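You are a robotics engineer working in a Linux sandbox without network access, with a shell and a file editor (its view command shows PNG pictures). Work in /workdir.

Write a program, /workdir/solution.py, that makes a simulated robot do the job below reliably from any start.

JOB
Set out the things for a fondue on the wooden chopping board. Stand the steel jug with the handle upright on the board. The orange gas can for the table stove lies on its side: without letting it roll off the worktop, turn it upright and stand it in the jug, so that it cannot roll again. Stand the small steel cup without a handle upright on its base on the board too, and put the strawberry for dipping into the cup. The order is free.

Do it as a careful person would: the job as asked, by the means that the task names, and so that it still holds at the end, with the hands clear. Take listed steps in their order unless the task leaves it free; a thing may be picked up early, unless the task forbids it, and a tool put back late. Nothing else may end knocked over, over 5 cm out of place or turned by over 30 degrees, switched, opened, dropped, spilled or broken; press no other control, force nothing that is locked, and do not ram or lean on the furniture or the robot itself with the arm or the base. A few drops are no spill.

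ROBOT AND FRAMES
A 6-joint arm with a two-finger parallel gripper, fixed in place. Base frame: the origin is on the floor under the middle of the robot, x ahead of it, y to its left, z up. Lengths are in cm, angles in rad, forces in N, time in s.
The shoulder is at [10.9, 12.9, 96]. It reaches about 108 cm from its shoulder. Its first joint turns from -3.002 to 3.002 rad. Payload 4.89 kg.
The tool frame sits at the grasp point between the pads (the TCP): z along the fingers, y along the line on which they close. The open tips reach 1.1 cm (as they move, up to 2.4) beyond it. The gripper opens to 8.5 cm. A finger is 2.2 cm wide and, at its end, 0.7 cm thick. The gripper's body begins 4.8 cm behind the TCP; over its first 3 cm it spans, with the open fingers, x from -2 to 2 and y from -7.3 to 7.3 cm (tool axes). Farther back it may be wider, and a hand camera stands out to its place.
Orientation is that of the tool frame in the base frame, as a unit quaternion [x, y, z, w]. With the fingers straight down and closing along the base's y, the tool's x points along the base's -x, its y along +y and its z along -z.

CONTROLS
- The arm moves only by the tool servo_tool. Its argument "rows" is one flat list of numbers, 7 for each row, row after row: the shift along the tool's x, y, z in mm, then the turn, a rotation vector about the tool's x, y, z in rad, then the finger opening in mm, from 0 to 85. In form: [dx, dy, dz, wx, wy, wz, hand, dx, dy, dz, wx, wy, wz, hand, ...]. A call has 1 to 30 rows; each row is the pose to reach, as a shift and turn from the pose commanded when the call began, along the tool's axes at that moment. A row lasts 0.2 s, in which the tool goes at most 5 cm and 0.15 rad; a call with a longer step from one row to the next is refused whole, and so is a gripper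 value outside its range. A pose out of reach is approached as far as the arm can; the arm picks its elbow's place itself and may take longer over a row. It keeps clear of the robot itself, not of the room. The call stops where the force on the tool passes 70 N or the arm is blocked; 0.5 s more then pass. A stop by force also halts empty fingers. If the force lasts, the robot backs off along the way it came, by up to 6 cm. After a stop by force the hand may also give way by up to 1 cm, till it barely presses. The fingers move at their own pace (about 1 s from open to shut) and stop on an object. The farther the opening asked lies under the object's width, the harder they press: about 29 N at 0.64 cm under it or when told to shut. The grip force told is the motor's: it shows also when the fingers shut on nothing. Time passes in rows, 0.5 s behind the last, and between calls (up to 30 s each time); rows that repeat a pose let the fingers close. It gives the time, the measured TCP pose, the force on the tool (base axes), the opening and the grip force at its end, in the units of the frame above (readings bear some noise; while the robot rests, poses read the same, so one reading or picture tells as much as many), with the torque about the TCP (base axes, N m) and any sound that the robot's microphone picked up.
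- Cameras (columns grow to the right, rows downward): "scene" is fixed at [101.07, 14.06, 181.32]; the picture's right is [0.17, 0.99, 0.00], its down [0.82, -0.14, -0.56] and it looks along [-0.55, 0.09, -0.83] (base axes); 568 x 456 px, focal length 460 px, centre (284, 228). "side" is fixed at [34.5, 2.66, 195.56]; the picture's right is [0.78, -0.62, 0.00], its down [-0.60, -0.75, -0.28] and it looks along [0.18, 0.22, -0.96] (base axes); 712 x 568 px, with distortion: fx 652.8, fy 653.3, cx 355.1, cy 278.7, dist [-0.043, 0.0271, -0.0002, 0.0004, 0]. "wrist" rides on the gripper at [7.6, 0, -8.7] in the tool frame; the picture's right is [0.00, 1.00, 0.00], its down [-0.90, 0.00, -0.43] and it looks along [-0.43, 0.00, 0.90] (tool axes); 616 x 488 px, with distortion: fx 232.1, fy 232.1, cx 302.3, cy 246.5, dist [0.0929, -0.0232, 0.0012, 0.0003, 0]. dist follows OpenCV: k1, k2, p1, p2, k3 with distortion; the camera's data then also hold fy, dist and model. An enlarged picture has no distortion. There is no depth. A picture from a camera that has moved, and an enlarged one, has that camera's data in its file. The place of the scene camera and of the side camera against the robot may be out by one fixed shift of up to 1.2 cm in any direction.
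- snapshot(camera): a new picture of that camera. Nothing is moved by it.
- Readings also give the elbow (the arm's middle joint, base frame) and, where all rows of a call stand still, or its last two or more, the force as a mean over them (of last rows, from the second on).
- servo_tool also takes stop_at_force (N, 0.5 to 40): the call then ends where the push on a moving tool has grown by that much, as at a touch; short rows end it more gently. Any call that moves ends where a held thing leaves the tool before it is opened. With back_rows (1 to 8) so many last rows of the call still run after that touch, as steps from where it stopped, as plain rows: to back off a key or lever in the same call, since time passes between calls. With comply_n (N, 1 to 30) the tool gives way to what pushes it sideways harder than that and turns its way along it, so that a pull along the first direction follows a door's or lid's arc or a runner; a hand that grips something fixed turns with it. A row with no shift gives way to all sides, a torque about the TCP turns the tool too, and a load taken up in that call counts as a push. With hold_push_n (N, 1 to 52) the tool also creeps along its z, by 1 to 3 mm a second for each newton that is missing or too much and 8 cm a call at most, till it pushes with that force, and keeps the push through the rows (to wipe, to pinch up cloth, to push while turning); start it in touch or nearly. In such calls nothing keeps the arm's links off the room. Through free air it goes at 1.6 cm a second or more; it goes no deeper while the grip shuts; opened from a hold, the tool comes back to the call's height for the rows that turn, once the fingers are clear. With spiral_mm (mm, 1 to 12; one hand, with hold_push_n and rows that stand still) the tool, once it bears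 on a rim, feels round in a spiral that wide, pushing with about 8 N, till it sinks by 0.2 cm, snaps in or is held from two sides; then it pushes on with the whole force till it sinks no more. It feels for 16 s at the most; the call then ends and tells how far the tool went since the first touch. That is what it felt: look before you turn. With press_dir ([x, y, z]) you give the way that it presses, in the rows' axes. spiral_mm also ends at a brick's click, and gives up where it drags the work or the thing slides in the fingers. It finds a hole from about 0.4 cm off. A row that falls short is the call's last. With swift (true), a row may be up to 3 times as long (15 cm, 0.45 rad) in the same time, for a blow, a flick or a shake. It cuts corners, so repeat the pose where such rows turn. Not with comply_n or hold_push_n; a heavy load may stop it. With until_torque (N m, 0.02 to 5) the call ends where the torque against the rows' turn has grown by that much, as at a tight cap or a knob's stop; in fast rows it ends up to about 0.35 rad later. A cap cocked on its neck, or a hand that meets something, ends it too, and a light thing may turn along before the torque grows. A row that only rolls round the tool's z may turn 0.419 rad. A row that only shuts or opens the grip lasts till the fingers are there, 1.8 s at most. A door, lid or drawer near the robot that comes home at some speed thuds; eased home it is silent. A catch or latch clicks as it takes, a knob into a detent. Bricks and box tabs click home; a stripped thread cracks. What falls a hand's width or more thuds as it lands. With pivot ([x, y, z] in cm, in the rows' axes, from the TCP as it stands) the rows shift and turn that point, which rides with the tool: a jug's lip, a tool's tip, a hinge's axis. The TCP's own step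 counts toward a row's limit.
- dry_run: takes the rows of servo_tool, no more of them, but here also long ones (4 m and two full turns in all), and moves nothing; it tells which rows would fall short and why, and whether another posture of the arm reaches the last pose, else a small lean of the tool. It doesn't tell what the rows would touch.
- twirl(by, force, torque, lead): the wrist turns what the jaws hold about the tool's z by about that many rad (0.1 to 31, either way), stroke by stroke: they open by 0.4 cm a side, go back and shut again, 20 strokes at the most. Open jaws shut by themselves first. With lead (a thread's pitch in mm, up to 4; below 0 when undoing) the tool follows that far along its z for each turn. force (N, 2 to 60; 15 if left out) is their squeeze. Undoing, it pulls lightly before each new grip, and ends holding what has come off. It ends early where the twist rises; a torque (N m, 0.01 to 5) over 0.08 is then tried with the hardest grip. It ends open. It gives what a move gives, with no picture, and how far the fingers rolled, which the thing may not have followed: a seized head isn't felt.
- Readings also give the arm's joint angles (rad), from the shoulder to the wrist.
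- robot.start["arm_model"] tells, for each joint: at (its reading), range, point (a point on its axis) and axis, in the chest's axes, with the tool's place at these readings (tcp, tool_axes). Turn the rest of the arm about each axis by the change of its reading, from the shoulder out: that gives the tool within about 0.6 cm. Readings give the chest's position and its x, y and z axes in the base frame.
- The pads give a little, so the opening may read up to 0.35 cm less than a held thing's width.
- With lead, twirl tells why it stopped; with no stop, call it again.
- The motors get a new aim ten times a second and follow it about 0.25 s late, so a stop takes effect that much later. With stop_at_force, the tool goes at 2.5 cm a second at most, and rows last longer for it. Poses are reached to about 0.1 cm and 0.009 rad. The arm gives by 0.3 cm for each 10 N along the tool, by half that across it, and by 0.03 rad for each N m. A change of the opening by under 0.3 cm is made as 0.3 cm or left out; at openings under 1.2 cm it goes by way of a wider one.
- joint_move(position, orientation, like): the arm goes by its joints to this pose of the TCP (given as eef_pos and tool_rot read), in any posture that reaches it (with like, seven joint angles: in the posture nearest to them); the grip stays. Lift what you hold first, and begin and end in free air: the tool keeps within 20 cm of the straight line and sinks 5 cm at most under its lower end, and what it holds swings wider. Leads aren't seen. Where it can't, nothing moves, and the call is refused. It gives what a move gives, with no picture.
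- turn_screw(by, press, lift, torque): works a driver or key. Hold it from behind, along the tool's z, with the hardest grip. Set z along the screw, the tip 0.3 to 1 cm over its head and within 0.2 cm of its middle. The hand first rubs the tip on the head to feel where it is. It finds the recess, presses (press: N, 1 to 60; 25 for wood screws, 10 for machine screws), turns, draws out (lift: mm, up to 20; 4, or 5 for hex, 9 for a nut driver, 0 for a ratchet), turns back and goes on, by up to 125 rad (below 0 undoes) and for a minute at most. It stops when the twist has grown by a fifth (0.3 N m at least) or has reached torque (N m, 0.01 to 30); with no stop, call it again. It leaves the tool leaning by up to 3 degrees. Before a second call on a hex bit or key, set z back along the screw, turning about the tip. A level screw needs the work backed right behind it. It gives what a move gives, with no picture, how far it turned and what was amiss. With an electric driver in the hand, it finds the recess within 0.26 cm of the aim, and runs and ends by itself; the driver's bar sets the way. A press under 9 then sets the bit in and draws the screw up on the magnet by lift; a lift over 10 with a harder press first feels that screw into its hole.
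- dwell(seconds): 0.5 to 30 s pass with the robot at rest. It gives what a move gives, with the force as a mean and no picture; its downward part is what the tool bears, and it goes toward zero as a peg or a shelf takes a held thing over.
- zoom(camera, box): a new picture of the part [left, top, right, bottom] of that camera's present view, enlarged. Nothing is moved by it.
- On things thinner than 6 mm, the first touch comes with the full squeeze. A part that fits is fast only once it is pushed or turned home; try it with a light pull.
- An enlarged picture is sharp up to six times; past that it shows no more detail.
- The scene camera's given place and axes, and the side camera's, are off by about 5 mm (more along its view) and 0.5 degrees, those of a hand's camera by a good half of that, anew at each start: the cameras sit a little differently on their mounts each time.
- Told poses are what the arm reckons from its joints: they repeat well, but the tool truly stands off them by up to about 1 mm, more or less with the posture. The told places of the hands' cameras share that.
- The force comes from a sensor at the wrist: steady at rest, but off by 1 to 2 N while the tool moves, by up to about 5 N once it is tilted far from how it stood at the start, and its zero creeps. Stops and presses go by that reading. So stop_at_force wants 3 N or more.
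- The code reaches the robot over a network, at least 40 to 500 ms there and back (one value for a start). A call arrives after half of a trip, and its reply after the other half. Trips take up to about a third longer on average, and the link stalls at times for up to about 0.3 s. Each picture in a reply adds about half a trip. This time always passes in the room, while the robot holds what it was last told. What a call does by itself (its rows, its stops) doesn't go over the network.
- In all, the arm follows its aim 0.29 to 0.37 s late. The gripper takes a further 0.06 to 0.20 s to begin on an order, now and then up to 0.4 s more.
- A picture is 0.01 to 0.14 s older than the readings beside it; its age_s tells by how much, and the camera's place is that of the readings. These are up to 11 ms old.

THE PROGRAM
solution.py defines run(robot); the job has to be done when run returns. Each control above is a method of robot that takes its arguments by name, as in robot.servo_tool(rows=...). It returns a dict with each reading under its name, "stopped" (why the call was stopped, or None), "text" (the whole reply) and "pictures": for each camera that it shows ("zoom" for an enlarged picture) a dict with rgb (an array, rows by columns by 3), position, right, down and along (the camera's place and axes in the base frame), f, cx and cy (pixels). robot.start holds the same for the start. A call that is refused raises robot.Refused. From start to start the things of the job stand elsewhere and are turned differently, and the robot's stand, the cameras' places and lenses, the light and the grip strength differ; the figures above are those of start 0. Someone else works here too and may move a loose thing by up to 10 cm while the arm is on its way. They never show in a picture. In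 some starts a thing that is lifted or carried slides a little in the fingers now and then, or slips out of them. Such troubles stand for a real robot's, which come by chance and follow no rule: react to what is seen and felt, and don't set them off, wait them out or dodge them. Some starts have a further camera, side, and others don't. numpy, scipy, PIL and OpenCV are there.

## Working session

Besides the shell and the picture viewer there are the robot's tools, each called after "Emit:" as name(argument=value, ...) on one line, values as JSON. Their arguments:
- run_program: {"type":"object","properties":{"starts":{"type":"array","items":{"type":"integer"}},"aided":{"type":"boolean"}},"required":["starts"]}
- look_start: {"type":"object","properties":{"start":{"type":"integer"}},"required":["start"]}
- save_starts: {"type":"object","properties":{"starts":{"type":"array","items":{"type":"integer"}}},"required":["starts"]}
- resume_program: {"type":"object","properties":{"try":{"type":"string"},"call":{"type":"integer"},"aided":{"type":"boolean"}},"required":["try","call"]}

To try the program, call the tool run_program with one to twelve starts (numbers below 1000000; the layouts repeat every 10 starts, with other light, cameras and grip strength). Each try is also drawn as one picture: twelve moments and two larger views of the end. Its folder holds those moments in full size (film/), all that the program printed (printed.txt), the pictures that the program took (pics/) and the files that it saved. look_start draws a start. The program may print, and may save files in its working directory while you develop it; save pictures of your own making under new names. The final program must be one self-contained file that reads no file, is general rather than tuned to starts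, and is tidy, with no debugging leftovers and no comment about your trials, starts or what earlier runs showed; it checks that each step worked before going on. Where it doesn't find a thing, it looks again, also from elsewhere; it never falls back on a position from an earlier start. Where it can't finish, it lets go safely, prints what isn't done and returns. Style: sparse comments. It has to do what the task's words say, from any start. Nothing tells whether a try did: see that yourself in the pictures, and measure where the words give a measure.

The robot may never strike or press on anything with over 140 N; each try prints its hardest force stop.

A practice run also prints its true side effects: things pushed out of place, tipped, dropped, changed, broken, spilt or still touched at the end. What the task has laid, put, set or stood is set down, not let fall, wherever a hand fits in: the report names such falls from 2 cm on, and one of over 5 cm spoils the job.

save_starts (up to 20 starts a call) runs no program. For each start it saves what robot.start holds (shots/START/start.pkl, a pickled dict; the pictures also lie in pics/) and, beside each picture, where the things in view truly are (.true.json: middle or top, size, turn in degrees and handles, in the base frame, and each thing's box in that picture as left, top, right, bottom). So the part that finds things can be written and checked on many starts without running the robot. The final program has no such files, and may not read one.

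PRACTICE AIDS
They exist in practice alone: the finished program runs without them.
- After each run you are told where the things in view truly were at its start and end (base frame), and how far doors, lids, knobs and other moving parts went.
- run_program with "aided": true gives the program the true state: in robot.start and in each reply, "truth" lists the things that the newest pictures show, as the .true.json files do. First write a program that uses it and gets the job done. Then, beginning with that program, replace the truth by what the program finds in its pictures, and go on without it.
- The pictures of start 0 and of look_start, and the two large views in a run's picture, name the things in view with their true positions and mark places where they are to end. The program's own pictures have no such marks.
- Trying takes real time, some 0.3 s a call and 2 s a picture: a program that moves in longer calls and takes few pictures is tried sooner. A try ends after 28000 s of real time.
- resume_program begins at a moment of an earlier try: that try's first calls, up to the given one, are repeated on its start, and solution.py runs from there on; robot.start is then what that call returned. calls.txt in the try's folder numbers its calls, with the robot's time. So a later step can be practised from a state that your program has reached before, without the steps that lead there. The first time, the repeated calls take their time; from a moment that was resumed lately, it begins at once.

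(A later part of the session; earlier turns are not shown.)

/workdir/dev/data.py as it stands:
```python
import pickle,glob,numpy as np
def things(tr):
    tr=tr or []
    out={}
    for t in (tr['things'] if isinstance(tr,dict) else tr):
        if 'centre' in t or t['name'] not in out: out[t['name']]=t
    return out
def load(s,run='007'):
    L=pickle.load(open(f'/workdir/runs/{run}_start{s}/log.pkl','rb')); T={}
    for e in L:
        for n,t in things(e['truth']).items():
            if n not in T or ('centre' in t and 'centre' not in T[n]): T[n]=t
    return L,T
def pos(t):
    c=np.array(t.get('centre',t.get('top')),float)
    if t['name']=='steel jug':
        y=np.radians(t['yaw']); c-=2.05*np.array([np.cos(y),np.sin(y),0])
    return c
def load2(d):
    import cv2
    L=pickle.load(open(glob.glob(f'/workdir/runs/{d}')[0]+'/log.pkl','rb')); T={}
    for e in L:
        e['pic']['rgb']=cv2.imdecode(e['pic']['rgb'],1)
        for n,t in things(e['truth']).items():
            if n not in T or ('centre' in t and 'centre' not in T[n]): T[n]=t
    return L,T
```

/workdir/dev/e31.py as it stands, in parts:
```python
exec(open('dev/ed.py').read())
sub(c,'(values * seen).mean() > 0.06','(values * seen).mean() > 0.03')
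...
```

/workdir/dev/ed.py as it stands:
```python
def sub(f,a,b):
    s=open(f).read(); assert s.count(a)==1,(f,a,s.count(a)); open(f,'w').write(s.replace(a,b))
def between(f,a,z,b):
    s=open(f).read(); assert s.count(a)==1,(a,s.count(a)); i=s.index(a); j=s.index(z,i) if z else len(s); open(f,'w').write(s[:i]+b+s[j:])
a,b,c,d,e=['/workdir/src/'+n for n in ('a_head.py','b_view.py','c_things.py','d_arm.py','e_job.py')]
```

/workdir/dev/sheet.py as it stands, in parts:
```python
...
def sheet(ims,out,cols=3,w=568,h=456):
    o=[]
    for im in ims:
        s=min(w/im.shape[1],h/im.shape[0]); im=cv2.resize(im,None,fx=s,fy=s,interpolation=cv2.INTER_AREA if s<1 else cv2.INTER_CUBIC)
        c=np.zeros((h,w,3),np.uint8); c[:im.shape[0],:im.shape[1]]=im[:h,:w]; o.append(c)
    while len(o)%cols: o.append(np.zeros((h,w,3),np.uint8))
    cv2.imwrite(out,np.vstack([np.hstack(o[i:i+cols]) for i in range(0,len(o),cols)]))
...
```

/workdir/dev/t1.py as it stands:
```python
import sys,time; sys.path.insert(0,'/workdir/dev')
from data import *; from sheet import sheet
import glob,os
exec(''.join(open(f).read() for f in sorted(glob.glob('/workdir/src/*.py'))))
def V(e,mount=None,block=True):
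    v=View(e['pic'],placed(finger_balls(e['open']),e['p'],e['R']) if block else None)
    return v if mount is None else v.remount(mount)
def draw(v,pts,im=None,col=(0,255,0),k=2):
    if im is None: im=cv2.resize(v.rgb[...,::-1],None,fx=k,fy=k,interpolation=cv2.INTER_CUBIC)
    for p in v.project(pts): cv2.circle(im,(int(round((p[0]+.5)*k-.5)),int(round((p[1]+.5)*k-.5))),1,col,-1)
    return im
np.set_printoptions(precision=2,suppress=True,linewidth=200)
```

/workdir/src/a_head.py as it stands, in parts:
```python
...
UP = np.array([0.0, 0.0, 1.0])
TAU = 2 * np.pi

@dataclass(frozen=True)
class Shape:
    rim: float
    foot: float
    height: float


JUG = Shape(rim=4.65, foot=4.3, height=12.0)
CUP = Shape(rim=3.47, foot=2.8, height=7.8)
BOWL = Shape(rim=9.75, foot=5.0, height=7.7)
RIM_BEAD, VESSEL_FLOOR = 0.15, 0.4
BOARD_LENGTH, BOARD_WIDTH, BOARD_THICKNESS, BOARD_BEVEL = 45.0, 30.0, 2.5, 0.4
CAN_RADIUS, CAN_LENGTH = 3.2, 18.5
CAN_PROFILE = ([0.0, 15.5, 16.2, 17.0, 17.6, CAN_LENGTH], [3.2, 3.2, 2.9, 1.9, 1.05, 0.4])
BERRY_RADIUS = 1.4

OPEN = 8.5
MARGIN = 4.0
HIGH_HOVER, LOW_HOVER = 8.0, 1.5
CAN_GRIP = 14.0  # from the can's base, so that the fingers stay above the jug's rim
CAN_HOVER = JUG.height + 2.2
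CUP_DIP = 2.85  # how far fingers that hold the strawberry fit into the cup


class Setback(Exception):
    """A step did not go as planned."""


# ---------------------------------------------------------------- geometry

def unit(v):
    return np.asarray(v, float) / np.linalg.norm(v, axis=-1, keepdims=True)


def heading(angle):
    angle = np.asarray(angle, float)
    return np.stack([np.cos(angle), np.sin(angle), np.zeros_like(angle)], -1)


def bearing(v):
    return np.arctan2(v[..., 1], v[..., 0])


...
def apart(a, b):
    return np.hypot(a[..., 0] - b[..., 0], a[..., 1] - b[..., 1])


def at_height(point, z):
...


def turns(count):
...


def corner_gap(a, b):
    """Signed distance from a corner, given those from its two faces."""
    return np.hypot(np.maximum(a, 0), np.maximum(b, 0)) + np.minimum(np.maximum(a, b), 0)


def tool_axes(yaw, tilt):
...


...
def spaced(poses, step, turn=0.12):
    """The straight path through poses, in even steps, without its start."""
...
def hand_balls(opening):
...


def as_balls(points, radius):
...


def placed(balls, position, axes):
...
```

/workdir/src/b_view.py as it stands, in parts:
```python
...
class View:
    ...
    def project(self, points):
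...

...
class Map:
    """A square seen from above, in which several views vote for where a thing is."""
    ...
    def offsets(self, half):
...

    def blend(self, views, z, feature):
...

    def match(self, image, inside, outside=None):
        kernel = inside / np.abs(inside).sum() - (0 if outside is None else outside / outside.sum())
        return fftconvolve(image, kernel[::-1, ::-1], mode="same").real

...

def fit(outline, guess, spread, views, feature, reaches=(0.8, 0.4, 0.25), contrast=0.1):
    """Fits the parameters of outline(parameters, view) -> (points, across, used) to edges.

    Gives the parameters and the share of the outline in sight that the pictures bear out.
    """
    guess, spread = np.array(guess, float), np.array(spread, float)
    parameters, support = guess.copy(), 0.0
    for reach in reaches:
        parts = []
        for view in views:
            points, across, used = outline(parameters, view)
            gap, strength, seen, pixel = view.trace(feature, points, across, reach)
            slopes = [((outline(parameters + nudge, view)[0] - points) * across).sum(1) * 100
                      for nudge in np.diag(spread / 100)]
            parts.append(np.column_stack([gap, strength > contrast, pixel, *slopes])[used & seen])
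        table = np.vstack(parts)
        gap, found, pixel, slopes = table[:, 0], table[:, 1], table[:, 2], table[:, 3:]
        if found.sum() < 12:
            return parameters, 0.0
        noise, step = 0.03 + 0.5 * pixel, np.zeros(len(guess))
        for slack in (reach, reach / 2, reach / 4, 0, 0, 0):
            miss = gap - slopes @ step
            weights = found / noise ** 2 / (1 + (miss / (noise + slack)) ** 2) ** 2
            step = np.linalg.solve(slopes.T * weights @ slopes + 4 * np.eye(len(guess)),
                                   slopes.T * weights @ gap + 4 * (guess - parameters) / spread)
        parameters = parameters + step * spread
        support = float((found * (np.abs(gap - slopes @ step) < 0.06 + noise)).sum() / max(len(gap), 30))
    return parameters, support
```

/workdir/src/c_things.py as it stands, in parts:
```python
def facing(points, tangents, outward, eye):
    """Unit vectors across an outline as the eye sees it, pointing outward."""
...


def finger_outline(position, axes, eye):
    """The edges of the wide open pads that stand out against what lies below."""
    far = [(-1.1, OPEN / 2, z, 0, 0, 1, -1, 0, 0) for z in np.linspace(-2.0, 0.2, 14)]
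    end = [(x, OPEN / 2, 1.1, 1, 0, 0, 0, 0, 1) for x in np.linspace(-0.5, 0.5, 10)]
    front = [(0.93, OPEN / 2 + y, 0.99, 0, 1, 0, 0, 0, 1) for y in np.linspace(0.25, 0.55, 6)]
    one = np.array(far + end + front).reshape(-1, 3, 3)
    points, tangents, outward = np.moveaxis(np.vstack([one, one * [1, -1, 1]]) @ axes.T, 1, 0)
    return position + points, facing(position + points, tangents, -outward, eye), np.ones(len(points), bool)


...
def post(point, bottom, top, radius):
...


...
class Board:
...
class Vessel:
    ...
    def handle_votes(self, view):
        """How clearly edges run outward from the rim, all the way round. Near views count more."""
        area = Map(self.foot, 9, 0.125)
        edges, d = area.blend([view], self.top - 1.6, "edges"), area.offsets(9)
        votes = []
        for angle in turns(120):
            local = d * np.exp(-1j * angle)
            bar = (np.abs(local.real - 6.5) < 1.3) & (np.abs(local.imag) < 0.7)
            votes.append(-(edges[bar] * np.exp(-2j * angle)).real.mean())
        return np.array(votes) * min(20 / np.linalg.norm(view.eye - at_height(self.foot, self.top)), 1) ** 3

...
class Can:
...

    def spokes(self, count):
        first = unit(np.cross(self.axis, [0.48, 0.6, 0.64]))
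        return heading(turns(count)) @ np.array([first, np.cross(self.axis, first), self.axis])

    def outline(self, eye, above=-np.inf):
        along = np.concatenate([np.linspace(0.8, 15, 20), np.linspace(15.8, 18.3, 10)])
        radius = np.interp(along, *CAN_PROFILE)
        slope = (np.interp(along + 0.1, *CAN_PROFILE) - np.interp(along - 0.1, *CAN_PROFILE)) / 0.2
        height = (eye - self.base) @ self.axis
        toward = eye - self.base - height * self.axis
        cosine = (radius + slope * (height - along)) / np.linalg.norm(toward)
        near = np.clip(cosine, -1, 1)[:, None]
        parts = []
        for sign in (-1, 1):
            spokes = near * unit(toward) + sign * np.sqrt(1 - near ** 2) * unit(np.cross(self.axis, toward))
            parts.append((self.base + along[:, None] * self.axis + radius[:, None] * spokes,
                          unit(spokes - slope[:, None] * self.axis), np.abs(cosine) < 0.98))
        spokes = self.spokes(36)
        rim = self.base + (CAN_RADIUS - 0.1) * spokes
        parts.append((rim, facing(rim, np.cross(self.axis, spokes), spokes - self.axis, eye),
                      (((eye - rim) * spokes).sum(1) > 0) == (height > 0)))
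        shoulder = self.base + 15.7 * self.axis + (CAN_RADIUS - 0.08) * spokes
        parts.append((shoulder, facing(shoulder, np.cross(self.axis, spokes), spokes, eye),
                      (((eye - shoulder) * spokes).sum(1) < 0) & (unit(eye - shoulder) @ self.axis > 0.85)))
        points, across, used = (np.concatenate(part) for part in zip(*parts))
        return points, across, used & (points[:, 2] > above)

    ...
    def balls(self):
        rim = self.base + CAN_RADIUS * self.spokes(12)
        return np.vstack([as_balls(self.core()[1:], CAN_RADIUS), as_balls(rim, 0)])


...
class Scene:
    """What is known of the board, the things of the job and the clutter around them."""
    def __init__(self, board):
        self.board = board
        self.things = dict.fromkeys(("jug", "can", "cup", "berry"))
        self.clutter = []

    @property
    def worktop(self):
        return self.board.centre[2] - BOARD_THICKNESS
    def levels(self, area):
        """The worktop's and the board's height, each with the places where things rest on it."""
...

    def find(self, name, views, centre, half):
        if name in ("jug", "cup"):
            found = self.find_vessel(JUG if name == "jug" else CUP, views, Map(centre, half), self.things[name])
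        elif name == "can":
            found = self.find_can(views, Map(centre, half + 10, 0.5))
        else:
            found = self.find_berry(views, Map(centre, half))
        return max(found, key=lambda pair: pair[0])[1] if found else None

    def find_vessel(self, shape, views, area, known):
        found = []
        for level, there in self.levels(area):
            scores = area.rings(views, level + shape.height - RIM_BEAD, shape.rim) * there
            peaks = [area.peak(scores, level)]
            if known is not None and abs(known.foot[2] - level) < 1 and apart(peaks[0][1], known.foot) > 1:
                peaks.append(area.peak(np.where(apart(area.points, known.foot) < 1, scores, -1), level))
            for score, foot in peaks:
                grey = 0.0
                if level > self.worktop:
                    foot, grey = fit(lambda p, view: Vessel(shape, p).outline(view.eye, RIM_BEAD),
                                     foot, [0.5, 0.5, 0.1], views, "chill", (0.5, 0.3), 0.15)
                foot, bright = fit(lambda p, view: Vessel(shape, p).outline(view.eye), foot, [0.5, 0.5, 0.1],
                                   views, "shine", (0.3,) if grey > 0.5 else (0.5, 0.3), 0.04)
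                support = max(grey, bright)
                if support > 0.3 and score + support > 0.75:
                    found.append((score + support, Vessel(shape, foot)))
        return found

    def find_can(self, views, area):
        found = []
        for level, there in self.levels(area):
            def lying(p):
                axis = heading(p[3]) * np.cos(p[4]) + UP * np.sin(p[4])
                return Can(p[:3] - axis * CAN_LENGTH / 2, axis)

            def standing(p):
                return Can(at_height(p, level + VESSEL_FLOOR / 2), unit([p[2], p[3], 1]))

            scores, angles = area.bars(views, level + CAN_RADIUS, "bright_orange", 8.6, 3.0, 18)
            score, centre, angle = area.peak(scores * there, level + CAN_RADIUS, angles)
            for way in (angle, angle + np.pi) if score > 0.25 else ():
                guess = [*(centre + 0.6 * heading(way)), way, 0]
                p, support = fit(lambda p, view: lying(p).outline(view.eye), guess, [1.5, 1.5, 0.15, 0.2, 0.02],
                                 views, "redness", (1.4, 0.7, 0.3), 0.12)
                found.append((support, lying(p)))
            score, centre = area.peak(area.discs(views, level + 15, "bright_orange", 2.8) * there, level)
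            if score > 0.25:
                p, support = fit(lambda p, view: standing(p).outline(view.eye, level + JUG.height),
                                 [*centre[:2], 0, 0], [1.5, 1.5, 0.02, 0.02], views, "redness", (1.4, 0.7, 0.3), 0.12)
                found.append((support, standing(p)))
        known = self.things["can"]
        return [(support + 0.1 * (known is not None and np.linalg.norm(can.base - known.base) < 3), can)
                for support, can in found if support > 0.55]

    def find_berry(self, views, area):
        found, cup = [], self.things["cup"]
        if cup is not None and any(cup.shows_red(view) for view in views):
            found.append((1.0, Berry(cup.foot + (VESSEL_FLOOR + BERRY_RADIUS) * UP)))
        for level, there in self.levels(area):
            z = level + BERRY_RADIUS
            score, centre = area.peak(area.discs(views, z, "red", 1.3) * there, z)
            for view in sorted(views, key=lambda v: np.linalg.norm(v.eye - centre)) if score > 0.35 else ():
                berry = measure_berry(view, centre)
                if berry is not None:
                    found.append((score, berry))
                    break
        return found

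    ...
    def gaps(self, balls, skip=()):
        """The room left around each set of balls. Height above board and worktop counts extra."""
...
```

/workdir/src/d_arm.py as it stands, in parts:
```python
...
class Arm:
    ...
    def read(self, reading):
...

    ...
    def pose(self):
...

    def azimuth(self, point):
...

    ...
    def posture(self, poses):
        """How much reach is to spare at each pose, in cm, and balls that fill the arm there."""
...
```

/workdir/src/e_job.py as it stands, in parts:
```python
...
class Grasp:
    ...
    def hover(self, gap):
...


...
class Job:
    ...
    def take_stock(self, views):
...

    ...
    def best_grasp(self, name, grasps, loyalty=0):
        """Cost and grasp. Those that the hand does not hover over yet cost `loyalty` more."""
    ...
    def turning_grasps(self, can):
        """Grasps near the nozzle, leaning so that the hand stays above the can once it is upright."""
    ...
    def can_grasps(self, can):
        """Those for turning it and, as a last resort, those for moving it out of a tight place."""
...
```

View /workdir/v/a.png

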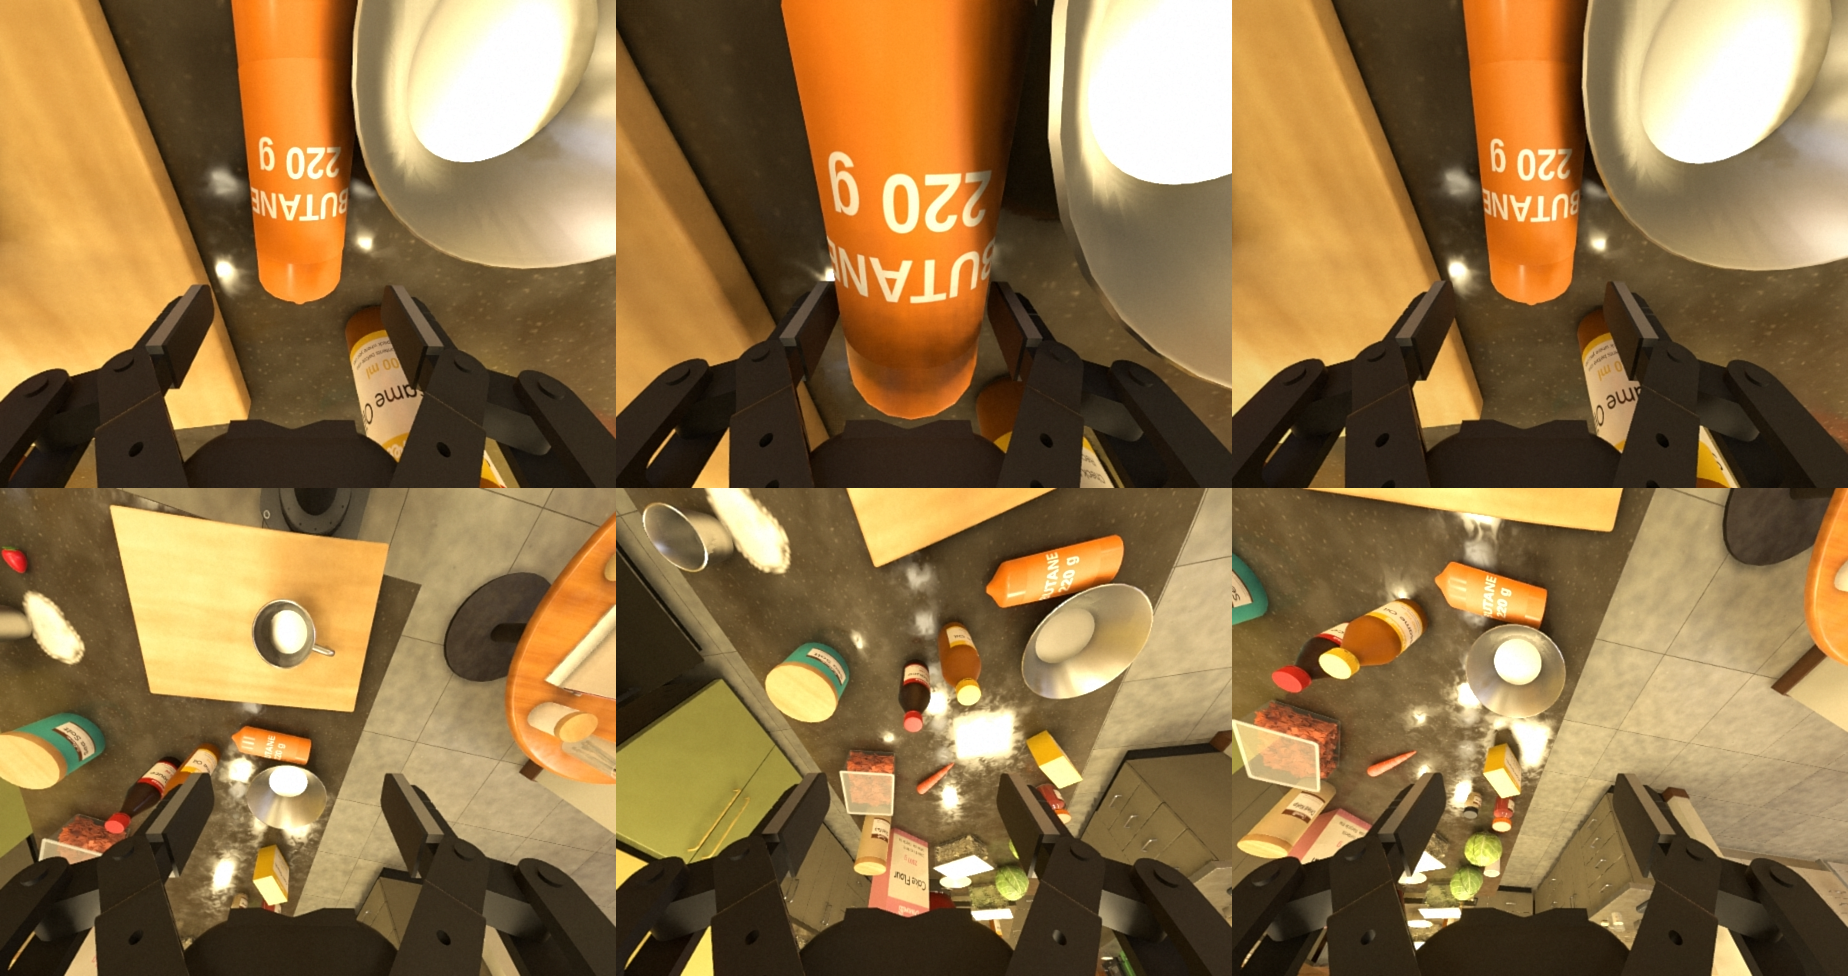

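```bash
cd /workdir; cat >> dev/t1.py <<'E'
Vessel.__repr__ = lambda s: 'V(%s h%s)' % (np.round(s.foot, 2), None if s.votes is None else round(np.degrees(s.handle)))
def job_from(run):
    import pickle,re
    L,T=load2(run); s=int(run.split('start')[1])
    class R: start=pickle.load(open(f'/workdir/shots/{s%10}/start.pkl','rb'))
    job=Job(R); txt=open(f'/workdir/runs/{run}/log.txt').read()
    m=re.search(r'< calibrate \(Board\(centre=array\(\[(.*?)\]\), angle=np.float64\((.*?)\)',txt)
    job.scene=Scene(Board(np.array([float(x) for x in m[1].split(',')]),float(m[2])))
    job.arm.mount=L[9]['mount']
    job.take_stock([V(L[i],job.arm.mount) for i in range(1,7)])
    return job,L,T
E
cat > dev/h3.py <<'E'
exec(open('dev/t1.py').read())
for run in ['019_start30','019_start31','019_start32','019_start33','019_start34','019_start36','019_start37','018_start28','019_start29']:
    job,L,T=job_from(run); sc=job.scene; can=sc.things['can']; sc.things['jug']=None
    print(run,can,'bowl',np.array(sc.clutter)[0,:2],'oil',np.array(sc.clutter)[-4,:2], [ (k,t.get('centre')) for k,t in T.items() if 'bowl' in k or 'oil' in k])
    rows={}
    for cost,g in job.turning_grasps(can):
        path=np.vstack([g.hover(5),spaced([g.hover(5),g.pose],2.0)])
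        reach,links=job.arm.posture(path)
        balls=placed(hand_balls(g.opening),path[:,:3],tool_axes(path[:,3],path[:,4]))
        gp=sc.gaps(balls,['can']).min(); gl=sc.gaps(links,['can']).min()
        if g.pose[2]<can.base[2]+0.3 and g.opening!=7.7: rows.setdefault(round(-g.pose[4],2),[]).append('%.1f/%.1f/%.1f'%(gp,gl,reach.min()))
    print('   ',{float(k):v for k,v in sorted(rows.items())})
    print('   ',job.best_grasp('can',job.can_grasps(can)))
E
python3 dev/h3.py
```

```text
019_start30 Can(base=array([42.3 , 61.37, 93.78]), axis=array([ 0.71, -0.7 ,  0.  ])) bowl [52.33 67.94] oil [64.83 49.19] [('sesame oil bottle', [65.3, 49.8, 102.0]), ('steel mixing bowl', [52.6, 68.2, 94.3])]
    {0.45: ['0.8/-0.2/12.7', '0.8/-0.2/12.7'], 0.55: ['0.2/-0.8/10.7', '0.2/-0.8/10.7'], 0.65: ['0.0/-1.2/8.9', '0.0/-1.2/8.9'], 0.75: ['-0.1/-0.9/7.2', '-0.1/-0.9/7.2'], 0.85: ['-0.0/-0.2/5.8', '-0.0/-0.2/5.8']}
    (np.float64(72.22418272354588), Grasp(pose=array([51.52, 52.21, 94.14, -0.78,  0.  ]), opening=7.7, width=6.4, depth=5.5, way=array([0., 0., 1.]), final=False))
019_start31 Can(base=array([54.34, 53.03, 93.68]), axis=array([ 0.71, -0.71,  0.  ])) bowl [64.51 59.67] oil [77.01 41.17] [('sesame oil bottle', [77.4, 41.4, 102.0]), ('steel mixing bowl', [64.7, 59.8, 94.3])]
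    {0.45: ['1.1/0.1/9.5', '1.1/0.1/9.5'], 0.55: ['0.5/-0.5/9.0', '0.5/-0.5/9.0'], 0.65: ['0.3/-0.8/8.4', '0.3/-0.8/8.4'], 0.75: ['0.3/-0.5/7.9', '0.3/-0.5/7.9'], 0.85: ['0.0/0.1/7.1', '0.3/0.1/7.1']}
    (np.float64(37.51300202788202), Grasp(pose=array([64.26, 43.15, 93.72, -0.78, -0.85]), opening=7.7, width=6.4, depth=5.5, way=array([0., 0., 1.]), final=True))
019_start32 Can(base=array([42.95, 71.69, 93.62]), axis=array([ 0.71, -0.71,  0.01])) bowl [53.3  78.32] oil [66.55 60.32] [('sesame oil bottle', [65.9, 59.9, 102.0]), ('steel mixing bowl', [53.2, 78.3, 94.3])]
    {0.44: ['2.1/1.1/8.3', '2.1/1.1/8.3'], 0.54: ['1.6/0.4/8.5', '1.6/0.4/8.5'], 0.64: ['1.3/0.1/8.4', '1.3/0.1/8.4'], 0.74: ['1.3/0.3/6.6', '1.3/0.3/6.6'], 0.84: ['0.7/0.8/5.0', '1.0/0.8/5.0']}
    (np.float64(6.982325814188415), Grasp(pose=array([52.87, 61.82, 93.71, -0.78, -0.44]), opening=8.5, width=6.4, depth=5.5, way=array([0., 0., 1.]), final=True))
019_start33 Can(base=array([44.91, 52.66, 93.6 ]), axis=array([ 0.7 , -0.71,  0.01])) bowl [58.76 72.72] oil [72.01 54.72] [('sesame oil bottle', [71.5, 54.4, 102.0]), ('steel mixing bowl', [58.7, 72.8, 94.3])]
    {0.44: ['0.7/13.0/13.2', '1.1/13.0/13.2'], 0.54: ['0.6/13.3/11.3', '1.1/13.3/11.3'], 0.64: ['0.6/13.8/9.7', '1.1/13.8/9.7'], 0.74: ['0.6/14.3/8.2', '1.1/14.3/8.2'], 0.84: ['0.5/13.4/6.8', '1.1/13.4/6.8']}
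    (np.float64(3.7562081143687465), Grasp(pose=array([54.71, 42.67, 93.7 , -0.79, -0.54]), opening=8.5, width=6.4, depth=5.5, way=array([0., 0., 1.]), final=True))
019_start34 Can(base=array([46.32, 61.08, 93.71]), axis=array([ 0.71, -0.71,  0.01])) bowl [56.4  67.63] oil [69.65 49.63] [('sesame oil bottle', [69.3, 49.5, 102.0]), ('steel mixing bowl', [56.6, 67.8, 94.3])]
    {0.44: ['1.9/0.8/12.0', '1.9/0.8/12.0'], 0.54: ['1.3/0.2/10.9', '1.3/0.2/10.9'], 0.64: ['1.1/-0.1/9.1', '1.1/-0.1/9.1'], 0.74: ['1.1/0.1/7.4', '1.1/0.1/7.4'], 0.84: ['0.5/0.7/6.0', '0.8/0.7/6.0']}
    (np.float64(7.996232235325004), Grasp(pose=array([56.23, 51.19, 93.81, -0.78, -0.44]), opening=8.5, width=6.4, depth=5.5, way=array([0., 0., 1.]), final=True))
019_start36 Can(base=array([60.73, 60.92, 93.65]), axis=array([ 0.71, -0.71,  0.01])) bowl [70.96 67.44] oil [83.96 49.44] [('sesame oil bottle', [83.8, 49.2, 102.0]), ('steel mixing bowl', [71.0, 67.6, 94.3])]
    {0.44: ['1.1/0.8/0.9', '1.6/0.8/0.9'], 0.54: ['1.1/0.1/0.5', '1.2/0.1/0.5'], 0.64: ['1.0/-0.2/0.1', '1.0/-0.2/0.1'], 0.74: ['1.0/0.0/-0.4', '1.0/0.0/-0.4'], 0.84: ['0.4/0.6/-0.9', '0.7/0.6/-0.9']}
    (np.float64(8.409948028170467), Grasp(pose=array([70.65, 51.03, 93.74, -0.78, -0.44]), opening=8.5, width=6.4, depth=5.5, way=array([0., 0., 1.]), final=True))
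019_start37 Can(base=array([43.49, 62.52, 93.62]), axis=array([ 0.71, -0.7 ,  0.01])) bowl [53.71 68.98] oil [66.71 51.23] [('sesame oil bottle', [66.5, 51.0, 102.0]), ('steel mixing bowl', [53.8, 69.4, 94.3])]
    {0.44: ['0.3/0.8/12.8', '0.5/0.8/12.8'], 0.54: ['0.3/0.2/10.7', '0.5/0.2/10.7'], 0.64: ['0.3/-0.1/8.9', '0.5/-0.1/8.9'], 0.74: ['0.3/0.2/7.2', '0.5/0.2/7.2'], 0.84: ['0.2/0.8/5.8', '0.5/0.8/5.8']}
    (np.float64(14.04750374997587), Grasp(pose=array([53.42, 52.66, 93.74, -0.78, -0.44]), opening=8.5, width=6.4, depth=5.5, way=array([0., 0., 1.]), final=True))
018_start28 Can(base=array([35.1 , 61.28, 93.57]), axis=array([ 0.71, -0.71,  0.01])) bowl [45.27 68.02] oil [58.27 49.77] [('sesame oil bottle', [58.1, 49.6, 102.0]), ('steel mixing bowl', [45.3, 68.0, 94.3])]
    {0.44: ['1.7/0.7/12.6', '1.7/0.7/12.6'], 0.54: ['1.2/0.1/10.6', '1.2/0.1/10.6'], 0.64: ['1.0/-0.2/8.7', '1.0/-0.2/8.7'], 0.74: ['0.9/-0.0/7.0', '0.9/-0.0/7.0'], 0.84: ['0.4/0.6/5.5', '0.7/0.6/5.5']}
    (np.float64(8.752243861076083), Grasp(pose=array([45.01, 51.4 , 93.67, -0.78, -0.44]), opening=8.5, width=6.4, depth=5.5, way=array([0., 0., 1.]), final=True))
019_start29 Can(base=array([54.78, 67.04, 93.79]), axis=array([ 0.7 , -0.71,  0.01])) bowl [64.81 73.45] oil [77.56 55.45] [('sesame oil bottle', [78.0, 55.4, 102.0]), ('steel mixing bowl', [65.2, 73.8, 94.3])]
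    {0.44: ['1.5/0.5/2.7', '1.5/0.5/2.7'], 0.54: ['1.0/-0.1/2.6', '1.0/-0.1/2.6'], 0.64: ['0.8/-0.3/2.4', '0.8/-0.3/2.4'], 0.74: ['0.6/-0.1/2.2', '0.8/-0.1/2.2'], 0.84: ['0.1/0.6/2.0', '0.4/0.6/2.0']}
    (np.float64(11.422724036382593), Grasp(pose=array([64.62, 57.09, 93.92, -0.79, -0.44]), opening=8.5, width=6.4, depth=5.5, way=array([0., 0., 1.]), final=True))
```

```bash
cd /workdir; cat > dev/h1.py <<'E'
exec(open('dev/t1.py').read())
ims=[]
for r in ('019_start33','019_start34'):
  L,T=load2(r); k=0
  for i in range(11,40):
    t=things(L[i]['truth']).get('steel jug')
    if not t or 'centre' not in t: continue
    v=V(L[i],L[i]['mount']); c=np.array(t['centre']); px=v.project(c)
    if not(30<px[0]<586 and 30<px[1]<300): continue
    if k==0: print(t, things(L[i]['truth']).get('jug'))
    x,y=int(px[0]),int(px[1]); im=cv2.copyMakeBorder(v.rgb[...,::-1],70,70,70,70,0)[y:y+140,x:x+140]
    ims.append(cv2.resize(im,(350,350),interpolation=cv2.INTER_CUBIC)); k+=1
    if k==10: break
  while k<10: ims.append(ims[-1]*0); k+=1
sheet(ims,'v/a.png',5,350,350)
E
python3 dev/h1.py
```

```text
{'name': 'steel jug', 'centre': [77.7, 39.4, 96.5], 'size': [13.7, 9.6, 12.0], 'yaw': -143.0, 'tilt': 0, 'foot_top_z': [90.5, 102.5]} {'name': 'jug', 'top': [79.3, 40.7, 90.9], 'size': [5.7, 5.7], 'yaw': -143.0}
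{'name': 'steel jug', 'centre': [67.7, 30.8, 94.0], 'size': [13.7, 9.6, 12.0], 'yaw': -174.0, 'tilt': 87, 'foot_top_z': [86.1, 101.8]} {'name': 'jug', 'top': [70.3, 25.5, 94.6], 'size': [5.7, 5.7], 'yaw': -174.0}
```

View /workdir/v/a.png

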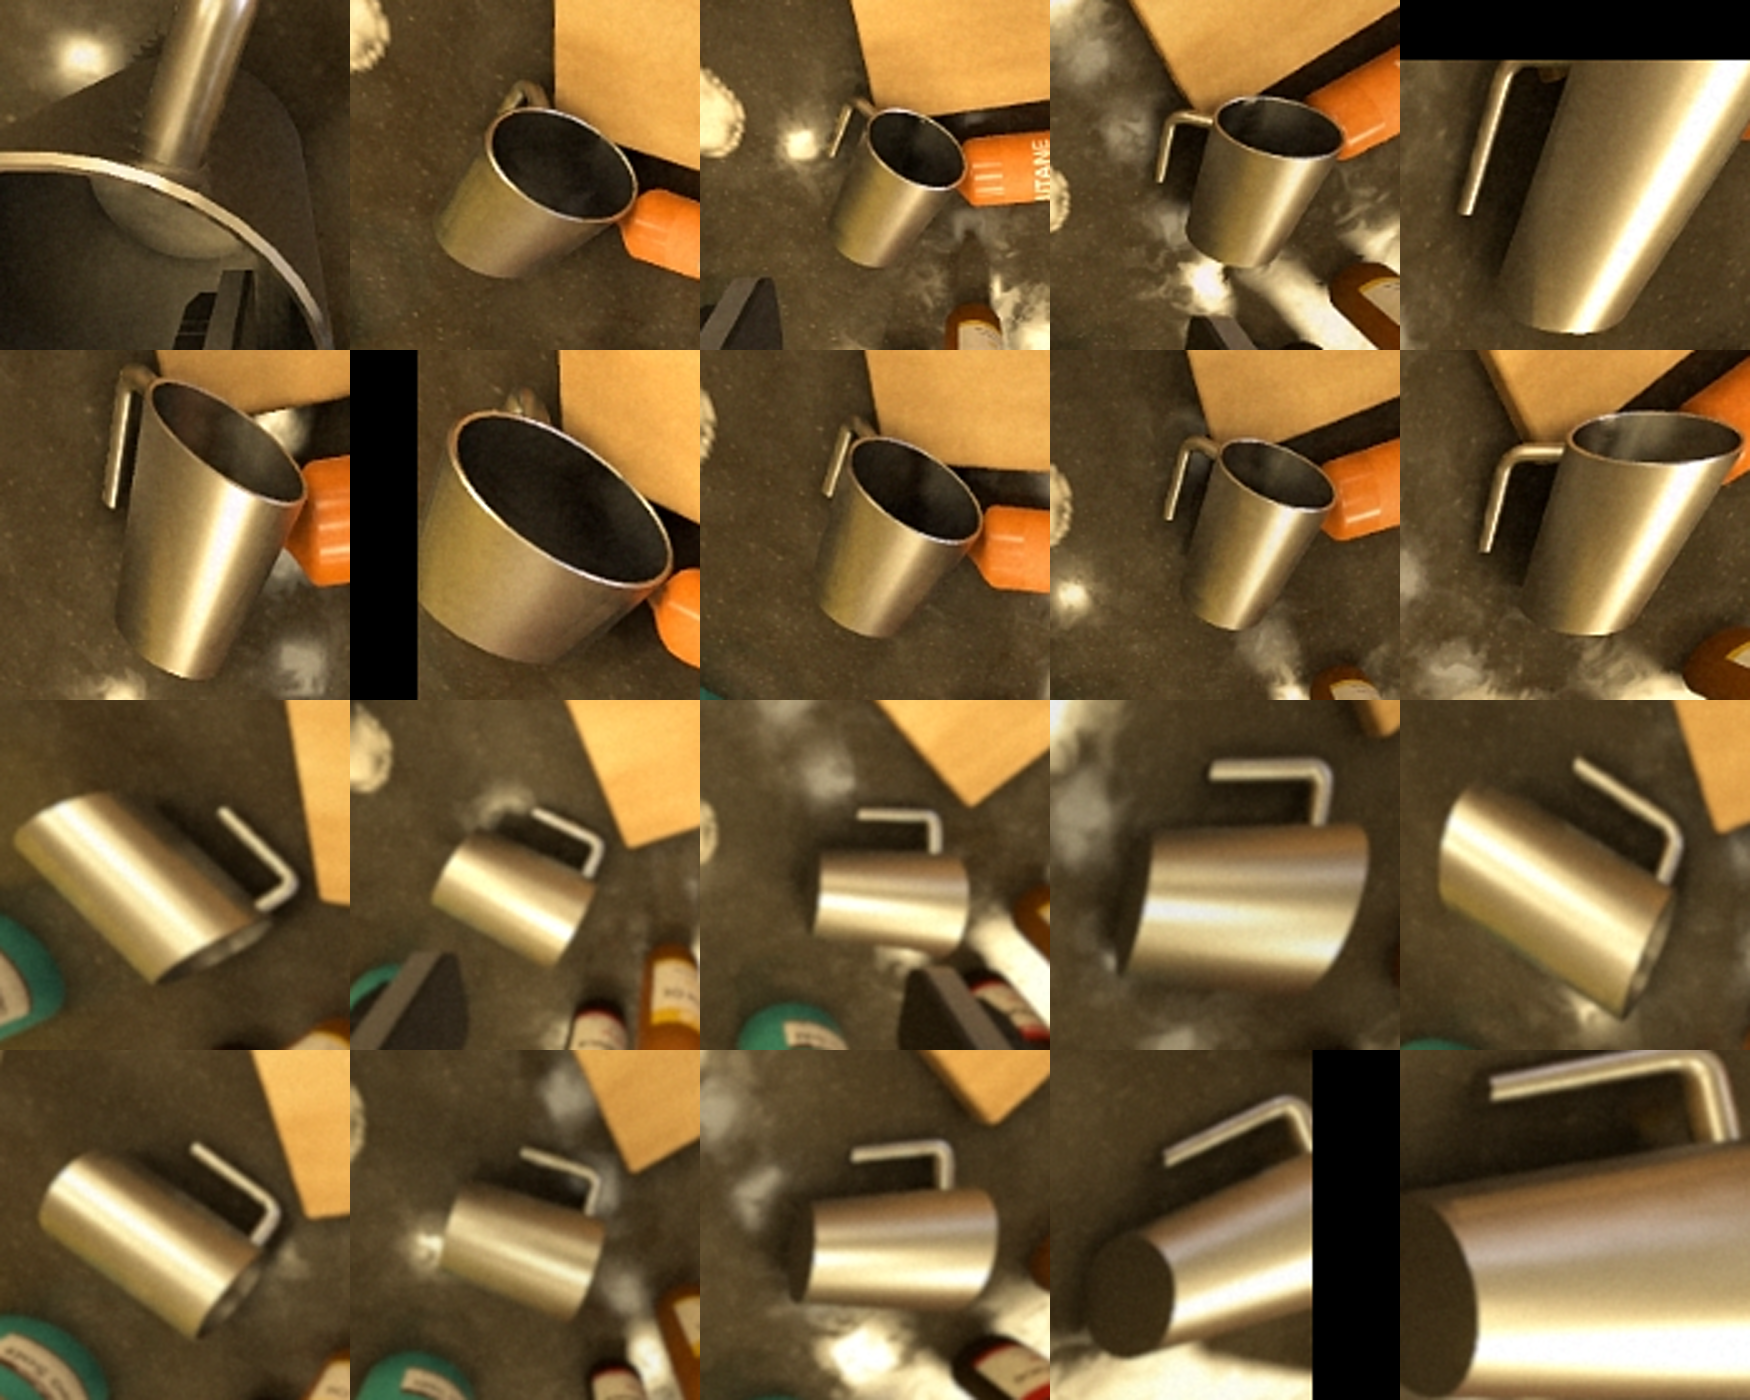

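```bash
cd /workdir; cat > dev/e32.py <<'E'
exec(open('dev/ed.py').read())
sub(a,'''def corner_gap(a, b):''','''def spokes_of(axis, count):
    first = unit(np.cross(axis, [0.48, 0.6, 0.64]))
    return heading(turns(count)) @ np.array([first, np.cross(axis, first), axis])


def corner_gap(a, b):''')
sub(a,'RIM_BEAD, VESSEL_FLOOR = 0.15, 0.4\n','RIM_BEAD, VESSEL_FLOOR = 0.15, 0.4\nHANDLE_REACH, HANDLE_DROP = 8.4, 1.6\n')
between(b,'    def match(self, image, inside, outside=None):','def fit(outline','''    def match(self, image, inside, outside=None, weight=1.0):
        kernel = inside / np.abs(inside).sum() - (0 if outside is None else weight * outside / outside.sum())
        return fftconvolve(image, kernel[::-1, ::-1], mode="same").real

    def rings(self, views, z, radius):
        d = self.offsets(radius + 1)
        kernel = np.exp(-((np.abs(d) - radius) / 0.3) ** 2 - 2j * np.angle(d))
        return self.match(self.blend(views, z, "edges"), kernel)

    def discs(self, views, z, feature, radius, weight=1.0):
        d = np.abs(self.offsets(radius + 2.2))
        return self.match(self.blend(views, z, feature), d < radius, (d > radius + 0.9) & (d < radius + 2.2), weight)

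    def bars(self, views, z, feature, half_length, half_width, count, weight=1.0):
        """The best score of a bar at each place, and its direction. Edges count where they run along it."""
        image, scores = self.blend(views, z, feature), []
        for angle in turns(count) / 2:
            d = self.offsets(np.hypot(half_length, half_width) + 4) * np.exp(-1j * angle)
            beyond = np.maximum(np.abs(d.real) - half_length, np.abs(d.imag) - half_width)
            aligned = -image * np.exp(-2j * angle) if feature == "edges" else image
            scores.append(self.match(aligned, beyond < 0, (beyond > 0.5) & (beyond < 2.5), weight))
        return np.max(scores, 0), np.argmax(scores, 0) * np.pi / count

    def peak(self, scores, z, *extras):
        index = np.unravel_index(np.argmax(scores), scores.shape)
        return (float(scores[index]), self.points[index] + z * UP, *(extra[index] for extra in extras))

    def peaks(self, count, least, scores, z, *extras):
        for _ in range(count):
            score, point, *rest = self.peak(scores, z, *extras)
            if score > least:
                yield point, *rest
            scores = np.where(apart(self.points, point) < 6, -1, scores)


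''')
sub(c,'''def finger_outline(''','''def flanks(base, axis, along, radius, slope, eye):
    """The two side outlines of a round body, given its radius and slope at places along the axis."""
    height = (eye - base) @ axis
    toward = eye - base - height * axis
    cosine = (radius + slope * (height - along)) / np.linalg.norm(toward)
    near = np.clip(cosine, -1, 1)[:, None]
    for sign in (-1, 1):
        spokes = near * unit(toward) + sign * np.sqrt(1 - near ** 2) * unit(np.cross(axis, toward))
        yield (base + along[:, None] * axis + radius[:, None] * spokes,
               unit(spokes - slope[:, None] * axis), np.abs(cosine) < 0.98)


def joined(parts):
    return tuple(np.concatenate(part) for part in zip(*parts))


def finger_outline(''')
between(c,'    def spokes(self, count):','    def outline(self, eye, above','')
between(c,'''        height = (eye - self.base) @ self.axis
        toward''','''        rim = self.base + (CAN_RADIUS - 0.1)''','''        parts = list(flanks(self.base, self.axis, along, radius, slope, eye))
        spokes = spokes_of(self.axis, 36)
''')
sub(c,'== (height > 0)))','== ((eye - self.base) @ self.axis > 0)))')
sub(c,'points, across, used = (np.concatenate(part) for part in zip(*parts))\n        return points, across, used & (points','points, across, used = joined(parts)\n        return points, across, used & (points')
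sub(c,'CAN_RADIUS * self.spokes(12)','CAN_RADIUS * spokes_of(self.axis, 12)')
sub(c,'self.top - 1.6, "edges")','self.top - HANDLE_DROP, "edges")')
sub(c,'''@dataclass
class Can:''','''@dataclass
class Tipped:
    """A vessel that lies on its side, with its handle to the left (1), to the right (-1) or without."""
    shape: Shape
    centre: np.ndarray
    angle: float  # the way that its mouth looks
    hand: int

    @property
    def up(self):
        return unit(heading(self.angle) + UP * (self.shape.rim + RIM_BEAD - self.shape.foot) / self.shape.height)

    @property
    def foot(self):
        return self.centre - self.up * self.shape.height / 2

    @property
    def mouth(self):
        return self.centre + self.up * (self.shape.height / 2 - RIM_BEAD)

    @property
    def left(self):
        return heading(self.angle + np.pi / 2)

    def moved(self, foot, turn):
        return Vessel(self.shape, foot)

    def outline(self, eye):
        """The edges of the wall, which mirrors the bright ceiling."""
        shape, spokes = self.shape, spokes_of(self.up, 60)
        share = np.linspace(0.1, 0.9, 10)
        slope = np.full(10, (shape.rim - shape.foot) / shape.height)
        parts = list(flanks(self.foot, self.up, share * shape.height, shape.foot + slope * share * shape.height, slope, eye))
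        for sign, radius in ((-1, shape.foot), (1, shape.rim + RIM_BEAD / 2)):
            points = self.centre + sign * self.up * shape.height / 2 + radius * spokes
            parts.append((points, facing(points, np.cross(self.up, spokes), sign * self.up, eye),
                          (unit(eye - points) * spokes).sum(1) > 0.4))
        return joined(parts)

    def handle(self):
        """Points along the handle, whose far bar rests on the ground, and its direction at each."""
        outward = 0.89 * self.hand * self.left - 0.46 * UP
        corner = self.mouth - HANDLE_DROP * self.up + HANDLE_REACH * outward
        steps = np.arange(1, 13)[:, None] * 0.5
        return np.vstack([corner - steps[:5] * outward, corner - steps * self.up]), np.array([outward] * 5 + [self.up] * 12)

    def ridges(self, eye):
        """The rim, if the eye looks into the mouth, and the handle."""
        spokes = spokes_of(self.up, 48)
        rim, (handle, along) = self.mouth + self.shape.rim * spokes, self.handle()
        to_eye, offset = unit(eye - handle), handle - self.centre
        hidden = np.abs((offset * unit(np.cross(to_eye, self.up))).sum(1)) < self.shape.rim + 0.8
        return joined([(rim, facing(rim, np.cross(self.up, spokes), spokes, eye), unit(eye - rim) @ self.up > 0.15),
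                       (handle, facing(handle, along, offset, eye), ~hidden & bool(self.hand))])

    def posts(self):
        radius = self.shape.rim
        return [post(self.centre + k * self.up * (self.shape.height / 2 - 0.7 * radius), -radius, radius, 1.1 * radius)
                for k in (-1, 0, 1)]

    def handle_posts(self):
        return [post(point, -0.6, 0.6, 0.7) for point in self.handle()[0][::2]]

    def balls(self):
        spokes = spokes_of(self.up, 12)
        rings = [self.foot + self.shape.foot * spokes, self.mouth + self.shape.rim * spokes]
        return as_balls(np.vstack(rings + [self.handle()[0][::4]] * bool(self.hand)), 0)


@dataclass
class Can:''')
between(c,'    def find(self, name, views, centre, half):','    def find_vessel(','''    def find(self, name, views, centre, half):
        known = self.things[name]
        if name == "berry":
            found = self.find_berry(views, Map(centre, half))
        elif name == "can":
            found = self.find_can(views, Map(centre, half + 10, 0.5), known)
        else:
            shape = JUG if name == "jug" else CUP
            found = self.find_vessel(shape, views, Map(centre, half), known)
            if name in self.dropped and not found:
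                found = self.find_tipped(shape, views, Map(centre, half + 5, 0.5), known)
        return max(found, key=lambda pair: pair[0])[1] if found else None

''')
sub(c,'''        self.clutter = []

    @property''','''        self.clutter = []
        self.dropped = set()

    @property''')
sub(c,'if known is not None and abs(known.foot[2] - level) < 1','if isinstance(known, Vessel) and abs(known.foot[2] - level) < 1')
between(c,'    def find_can(self, views, area):','    def find_berry(','''    def find_tipped(self, shape, views, area, known):
        found, radius = [], (shape.rim + shape.foot) / 2
        for level, there in self.levels(area):
            scores, angles = area.bars(views, level + 1.5 * radius, "edges", shape.height / 2, 0.8 * radius, 18, 0.5)
            guesses = [[*centre[:2], level + radius, angle + turn] for turn in (0, np.pi)
                       for centre, angle in area.peaks(4, 0.1, scores * there, level, angles)]
            if known is not None and abs(known.centre[2] - level - radius) < 1 and isinstance(known, Tipped):
                guesses.append([*known.centre, known.angle])
            for guess in guesses:
                guess, wall = fit(lambda p, view: Tipped(shape, p[:3], p[3], 0).outline(view.eye), guess,
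                                  [2, 2, 0.1, 0.2], views, "light" if level == self.worktop else "chill",
                                  (2.0, 1.2, 0.7, 0.4), 0.1)
                for hand in (-1, 1) if shape is JUG else (0,):
                    p, ridges = fit(lambda p, view: Tipped(shape, p[:3], p[3], hand).ridges(view.eye), guess,
                                    [0.5, 0.5, 0.1, 0.08], views, "shine", (0.7, 0.4), 0.04)
                    found.append((wall + ridges, Tipped(shape, p[:3], p[3], hand)))
        return [(score, vessel) for score, vessel in found if score > 0.7]

    def find_can(self, views, area, known):
        found = []
        for level, there in self.levels(area):
            def lying(p):
                axis = heading(p[3]) * np.cos(p[4]) + UP * np.sin(p[4])
                return Can(p[:3] - axis * CAN_LENGTH / 2, axis)

            def standing(p):
                return Can(at_height(p, level + VESSEL_FLOOR / 2), unit([p[2], p[3], 1]))

            scores, angles = area.bars(views, level + CAN_RADIUS, "bright_orange", 8.6, 3.0, 18, 2.0)
            guesses = [(centre + 0.6 * heading(way), way)
                       for centre, angle in area.peaks(3, 0.15, scores * there, level + CAN_RADIUS, angles)
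                       for way in (angle, angle + np.pi)]
            if known is not None and not known.standing and abs(known.foot[2] - level) < 1:
                guesses.append((known.centre, bearing(known.axis)))
            for centre, way in guesses:
                p, support = fit(lambda p, view: lying(p).outline(view.eye), [*centre, way, 0],
                                 [1.5, 1.5, 0.15, 0.2, 0.02], views, "redness", (1.4, 0.7, 0.3), 0.12)
                found.append((support, lying(p)))
            for centre, in area.peaks(2, 0.2, area.discs(views, level + 15, "bright_orange", 2.8, 1.5) * there, level):
                p, support = fit(lambda p, view: standing(p).outline(view.eye, level + JUG.height),
                                 [*centre[:2], 0, 0], [1.5, 1.5, 0.02, 0.02], views, "redness", (1.4, 0.7, 0.3), 0.12)
                found.append((support, standing(p)))
        return [(support + 0.1 * (known is not None and np.linalg.norm(can.base - known.base) < 1), can)
                for support, can in found if support > 0.55]

''')
E
python3 dev/e32.py; cat > dev/h4.py <<'E'
exec(open('dev/t1.py').read())
_f=fit
def fit(*a,**k):
    r=_f(*a,**k)
    if VERB and r[1]>0.25: print('     fit',a[4],np.array(a[1]),'->',r[0],round(r[1],2))
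    return r
VERB=False
ims=[]
for run in ('019_start33','019_start34'):
    job,L,T=job_from(run); sc=job.scene; m=job.arm.mount
    i0=[i for i,e in enumerate(L) if i>9 and e['p'][2]>130][0]
    views=[V(L[i],m) for i in range(i0,i0+6)]
    sc.dropped={'jug'}; sc.things['jug']=None
    middle=np.mean([v.eye for v in views],0); middle+=12*heading(job.arm.azimuth(middle))
    VERB=True; t=time.time(); j=sc.find('jug',views,middle,60); VERB=False
    print(run,j,time.time()-t,[things(L[i]['truth']).get('jug') for i in (i0+2,)])
    for v in views[1:6]:
        im=draw(v,j.outline(v.eye)[0][j.outline(v.eye)[2]],k=3); im=draw(v,j.ridges(v.eye)[0][j.ridges(v.eye)[2]],im,(255,0,0),3)
        x,y=(v.project(j.centre)*3).astype(int).clip(0,[1847,1463]); ims.append(cv2.copyMakeBorder(im,175,175,175,175,0)[y:y+350,x:x+350])
sheet(ims,'v/a.png',5,350,350)
E
python3 dev/h4.py
```

```text
     fit light [61.86 37.5  94.86  3.14] -> [61.79 35.87 94.81  3.27] 0.38
     fit shine [40.31 45.54 97.37  2.44] -> [40.31 45.01 97.37  2.41] 0.29
019_start33 None 3.0371477603912354 [{'name': 'jug', 'top': [66.6, 37.2, 94.5], 'size': [5.7, 5.7], 'yaw': -89.0}]Traceback (most recent call last):
  File "/workdir/dev/h4.py", line 18, in <module>
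    im=draw(v,j.outline(v.eye)[0][j.outline(v.eye)[2]],k=3); im=draw(v,j.ridges(v.eye)[0][j.ridges(v.eye)[2]],im,(255,0,0),3)
              ^^^^^^^^^
AttributeError: 'NoneType' object has no attribute 'outline'
```

```bash
cd /workdir; cat > dev/h5.py <<'E'
exec(open('dev/t1.py').read())
ims=[]
for run in ('019_start33','019_start34'):
    job,L,T=job_from(run); sc=job.scene; m=job.arm.mount
    i0=[i for i,e in enumerate(L) if i>9 and e['p'][2]>130][0]
    views=[V(L[i],m) for i in range(i0,i0+6)]
    area=Map(np.array([60.,30,0]),45,0.5); level=sc.worktop
    z=level+7
    im=area.blend(views,z,'light'); ims.append(cv2.cvtColor(np.clip((im-3.3)*110,0,255).astype(np.uint8),cv2.COLOR_GRAY2BGR)[::-1].copy())
    ed=area.blend(views,z,'edges'); hsv=np.stack([(np.angle(ed)%TAU)/TAU*180,np.full(ed.shape,255),np.abs(ed)*350],-1).clip(0,255).astype(np.uint8); ims.append(cv2.cvtColor(hsv,cv2.COLOR_HSV2BGR)[::-1].copy())
    s,an=area.bars(views,z,'edges',6,3.6,18,0.5); ims.append(cv2.applyColorMap(np.clip(s*500,0,255).astype(np.uint8),cv2.COLORMAP_JET)[::-1].copy())
    print([(c.round(1).tolist(),round(a,2)) for c,a in area.peaks(6,0,s,z,an)],s.max())
sheet(ims,'v/a.png',3,540,540)
E
python3 dev/h5.py
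```

```text
[([47.0, 42.5, 97.4], np.float64(2.44)), ([62.0, 37.0, 97.4], np.float64(0.0)), ([42.5, 46.5, 97.4], np.float64(2.27)), ([19.5, 56.0, 97.4], np.float64(0.87)), ([94.5, 70.5, 97.4], np.float64(0.0)), ([50.5, 37.5, 97.4], np.float64(2.27))] 0.44180789019832
[([69.0, 31.0, 97.6], np.float64(1.57)), ([63.0, 29.0, 97.6], np.float64(1.75)), ([94.0, 66.5, 97.6], np.float64(0.0)), ([47.5, 51.5, 97.6], np.float64(2.27)), ([52.5, 58.5, 97.6], np.float64(2.62)), ([87.0, 12.0, 97.6], np.float64(0.87))] 0.4413126105365219
```

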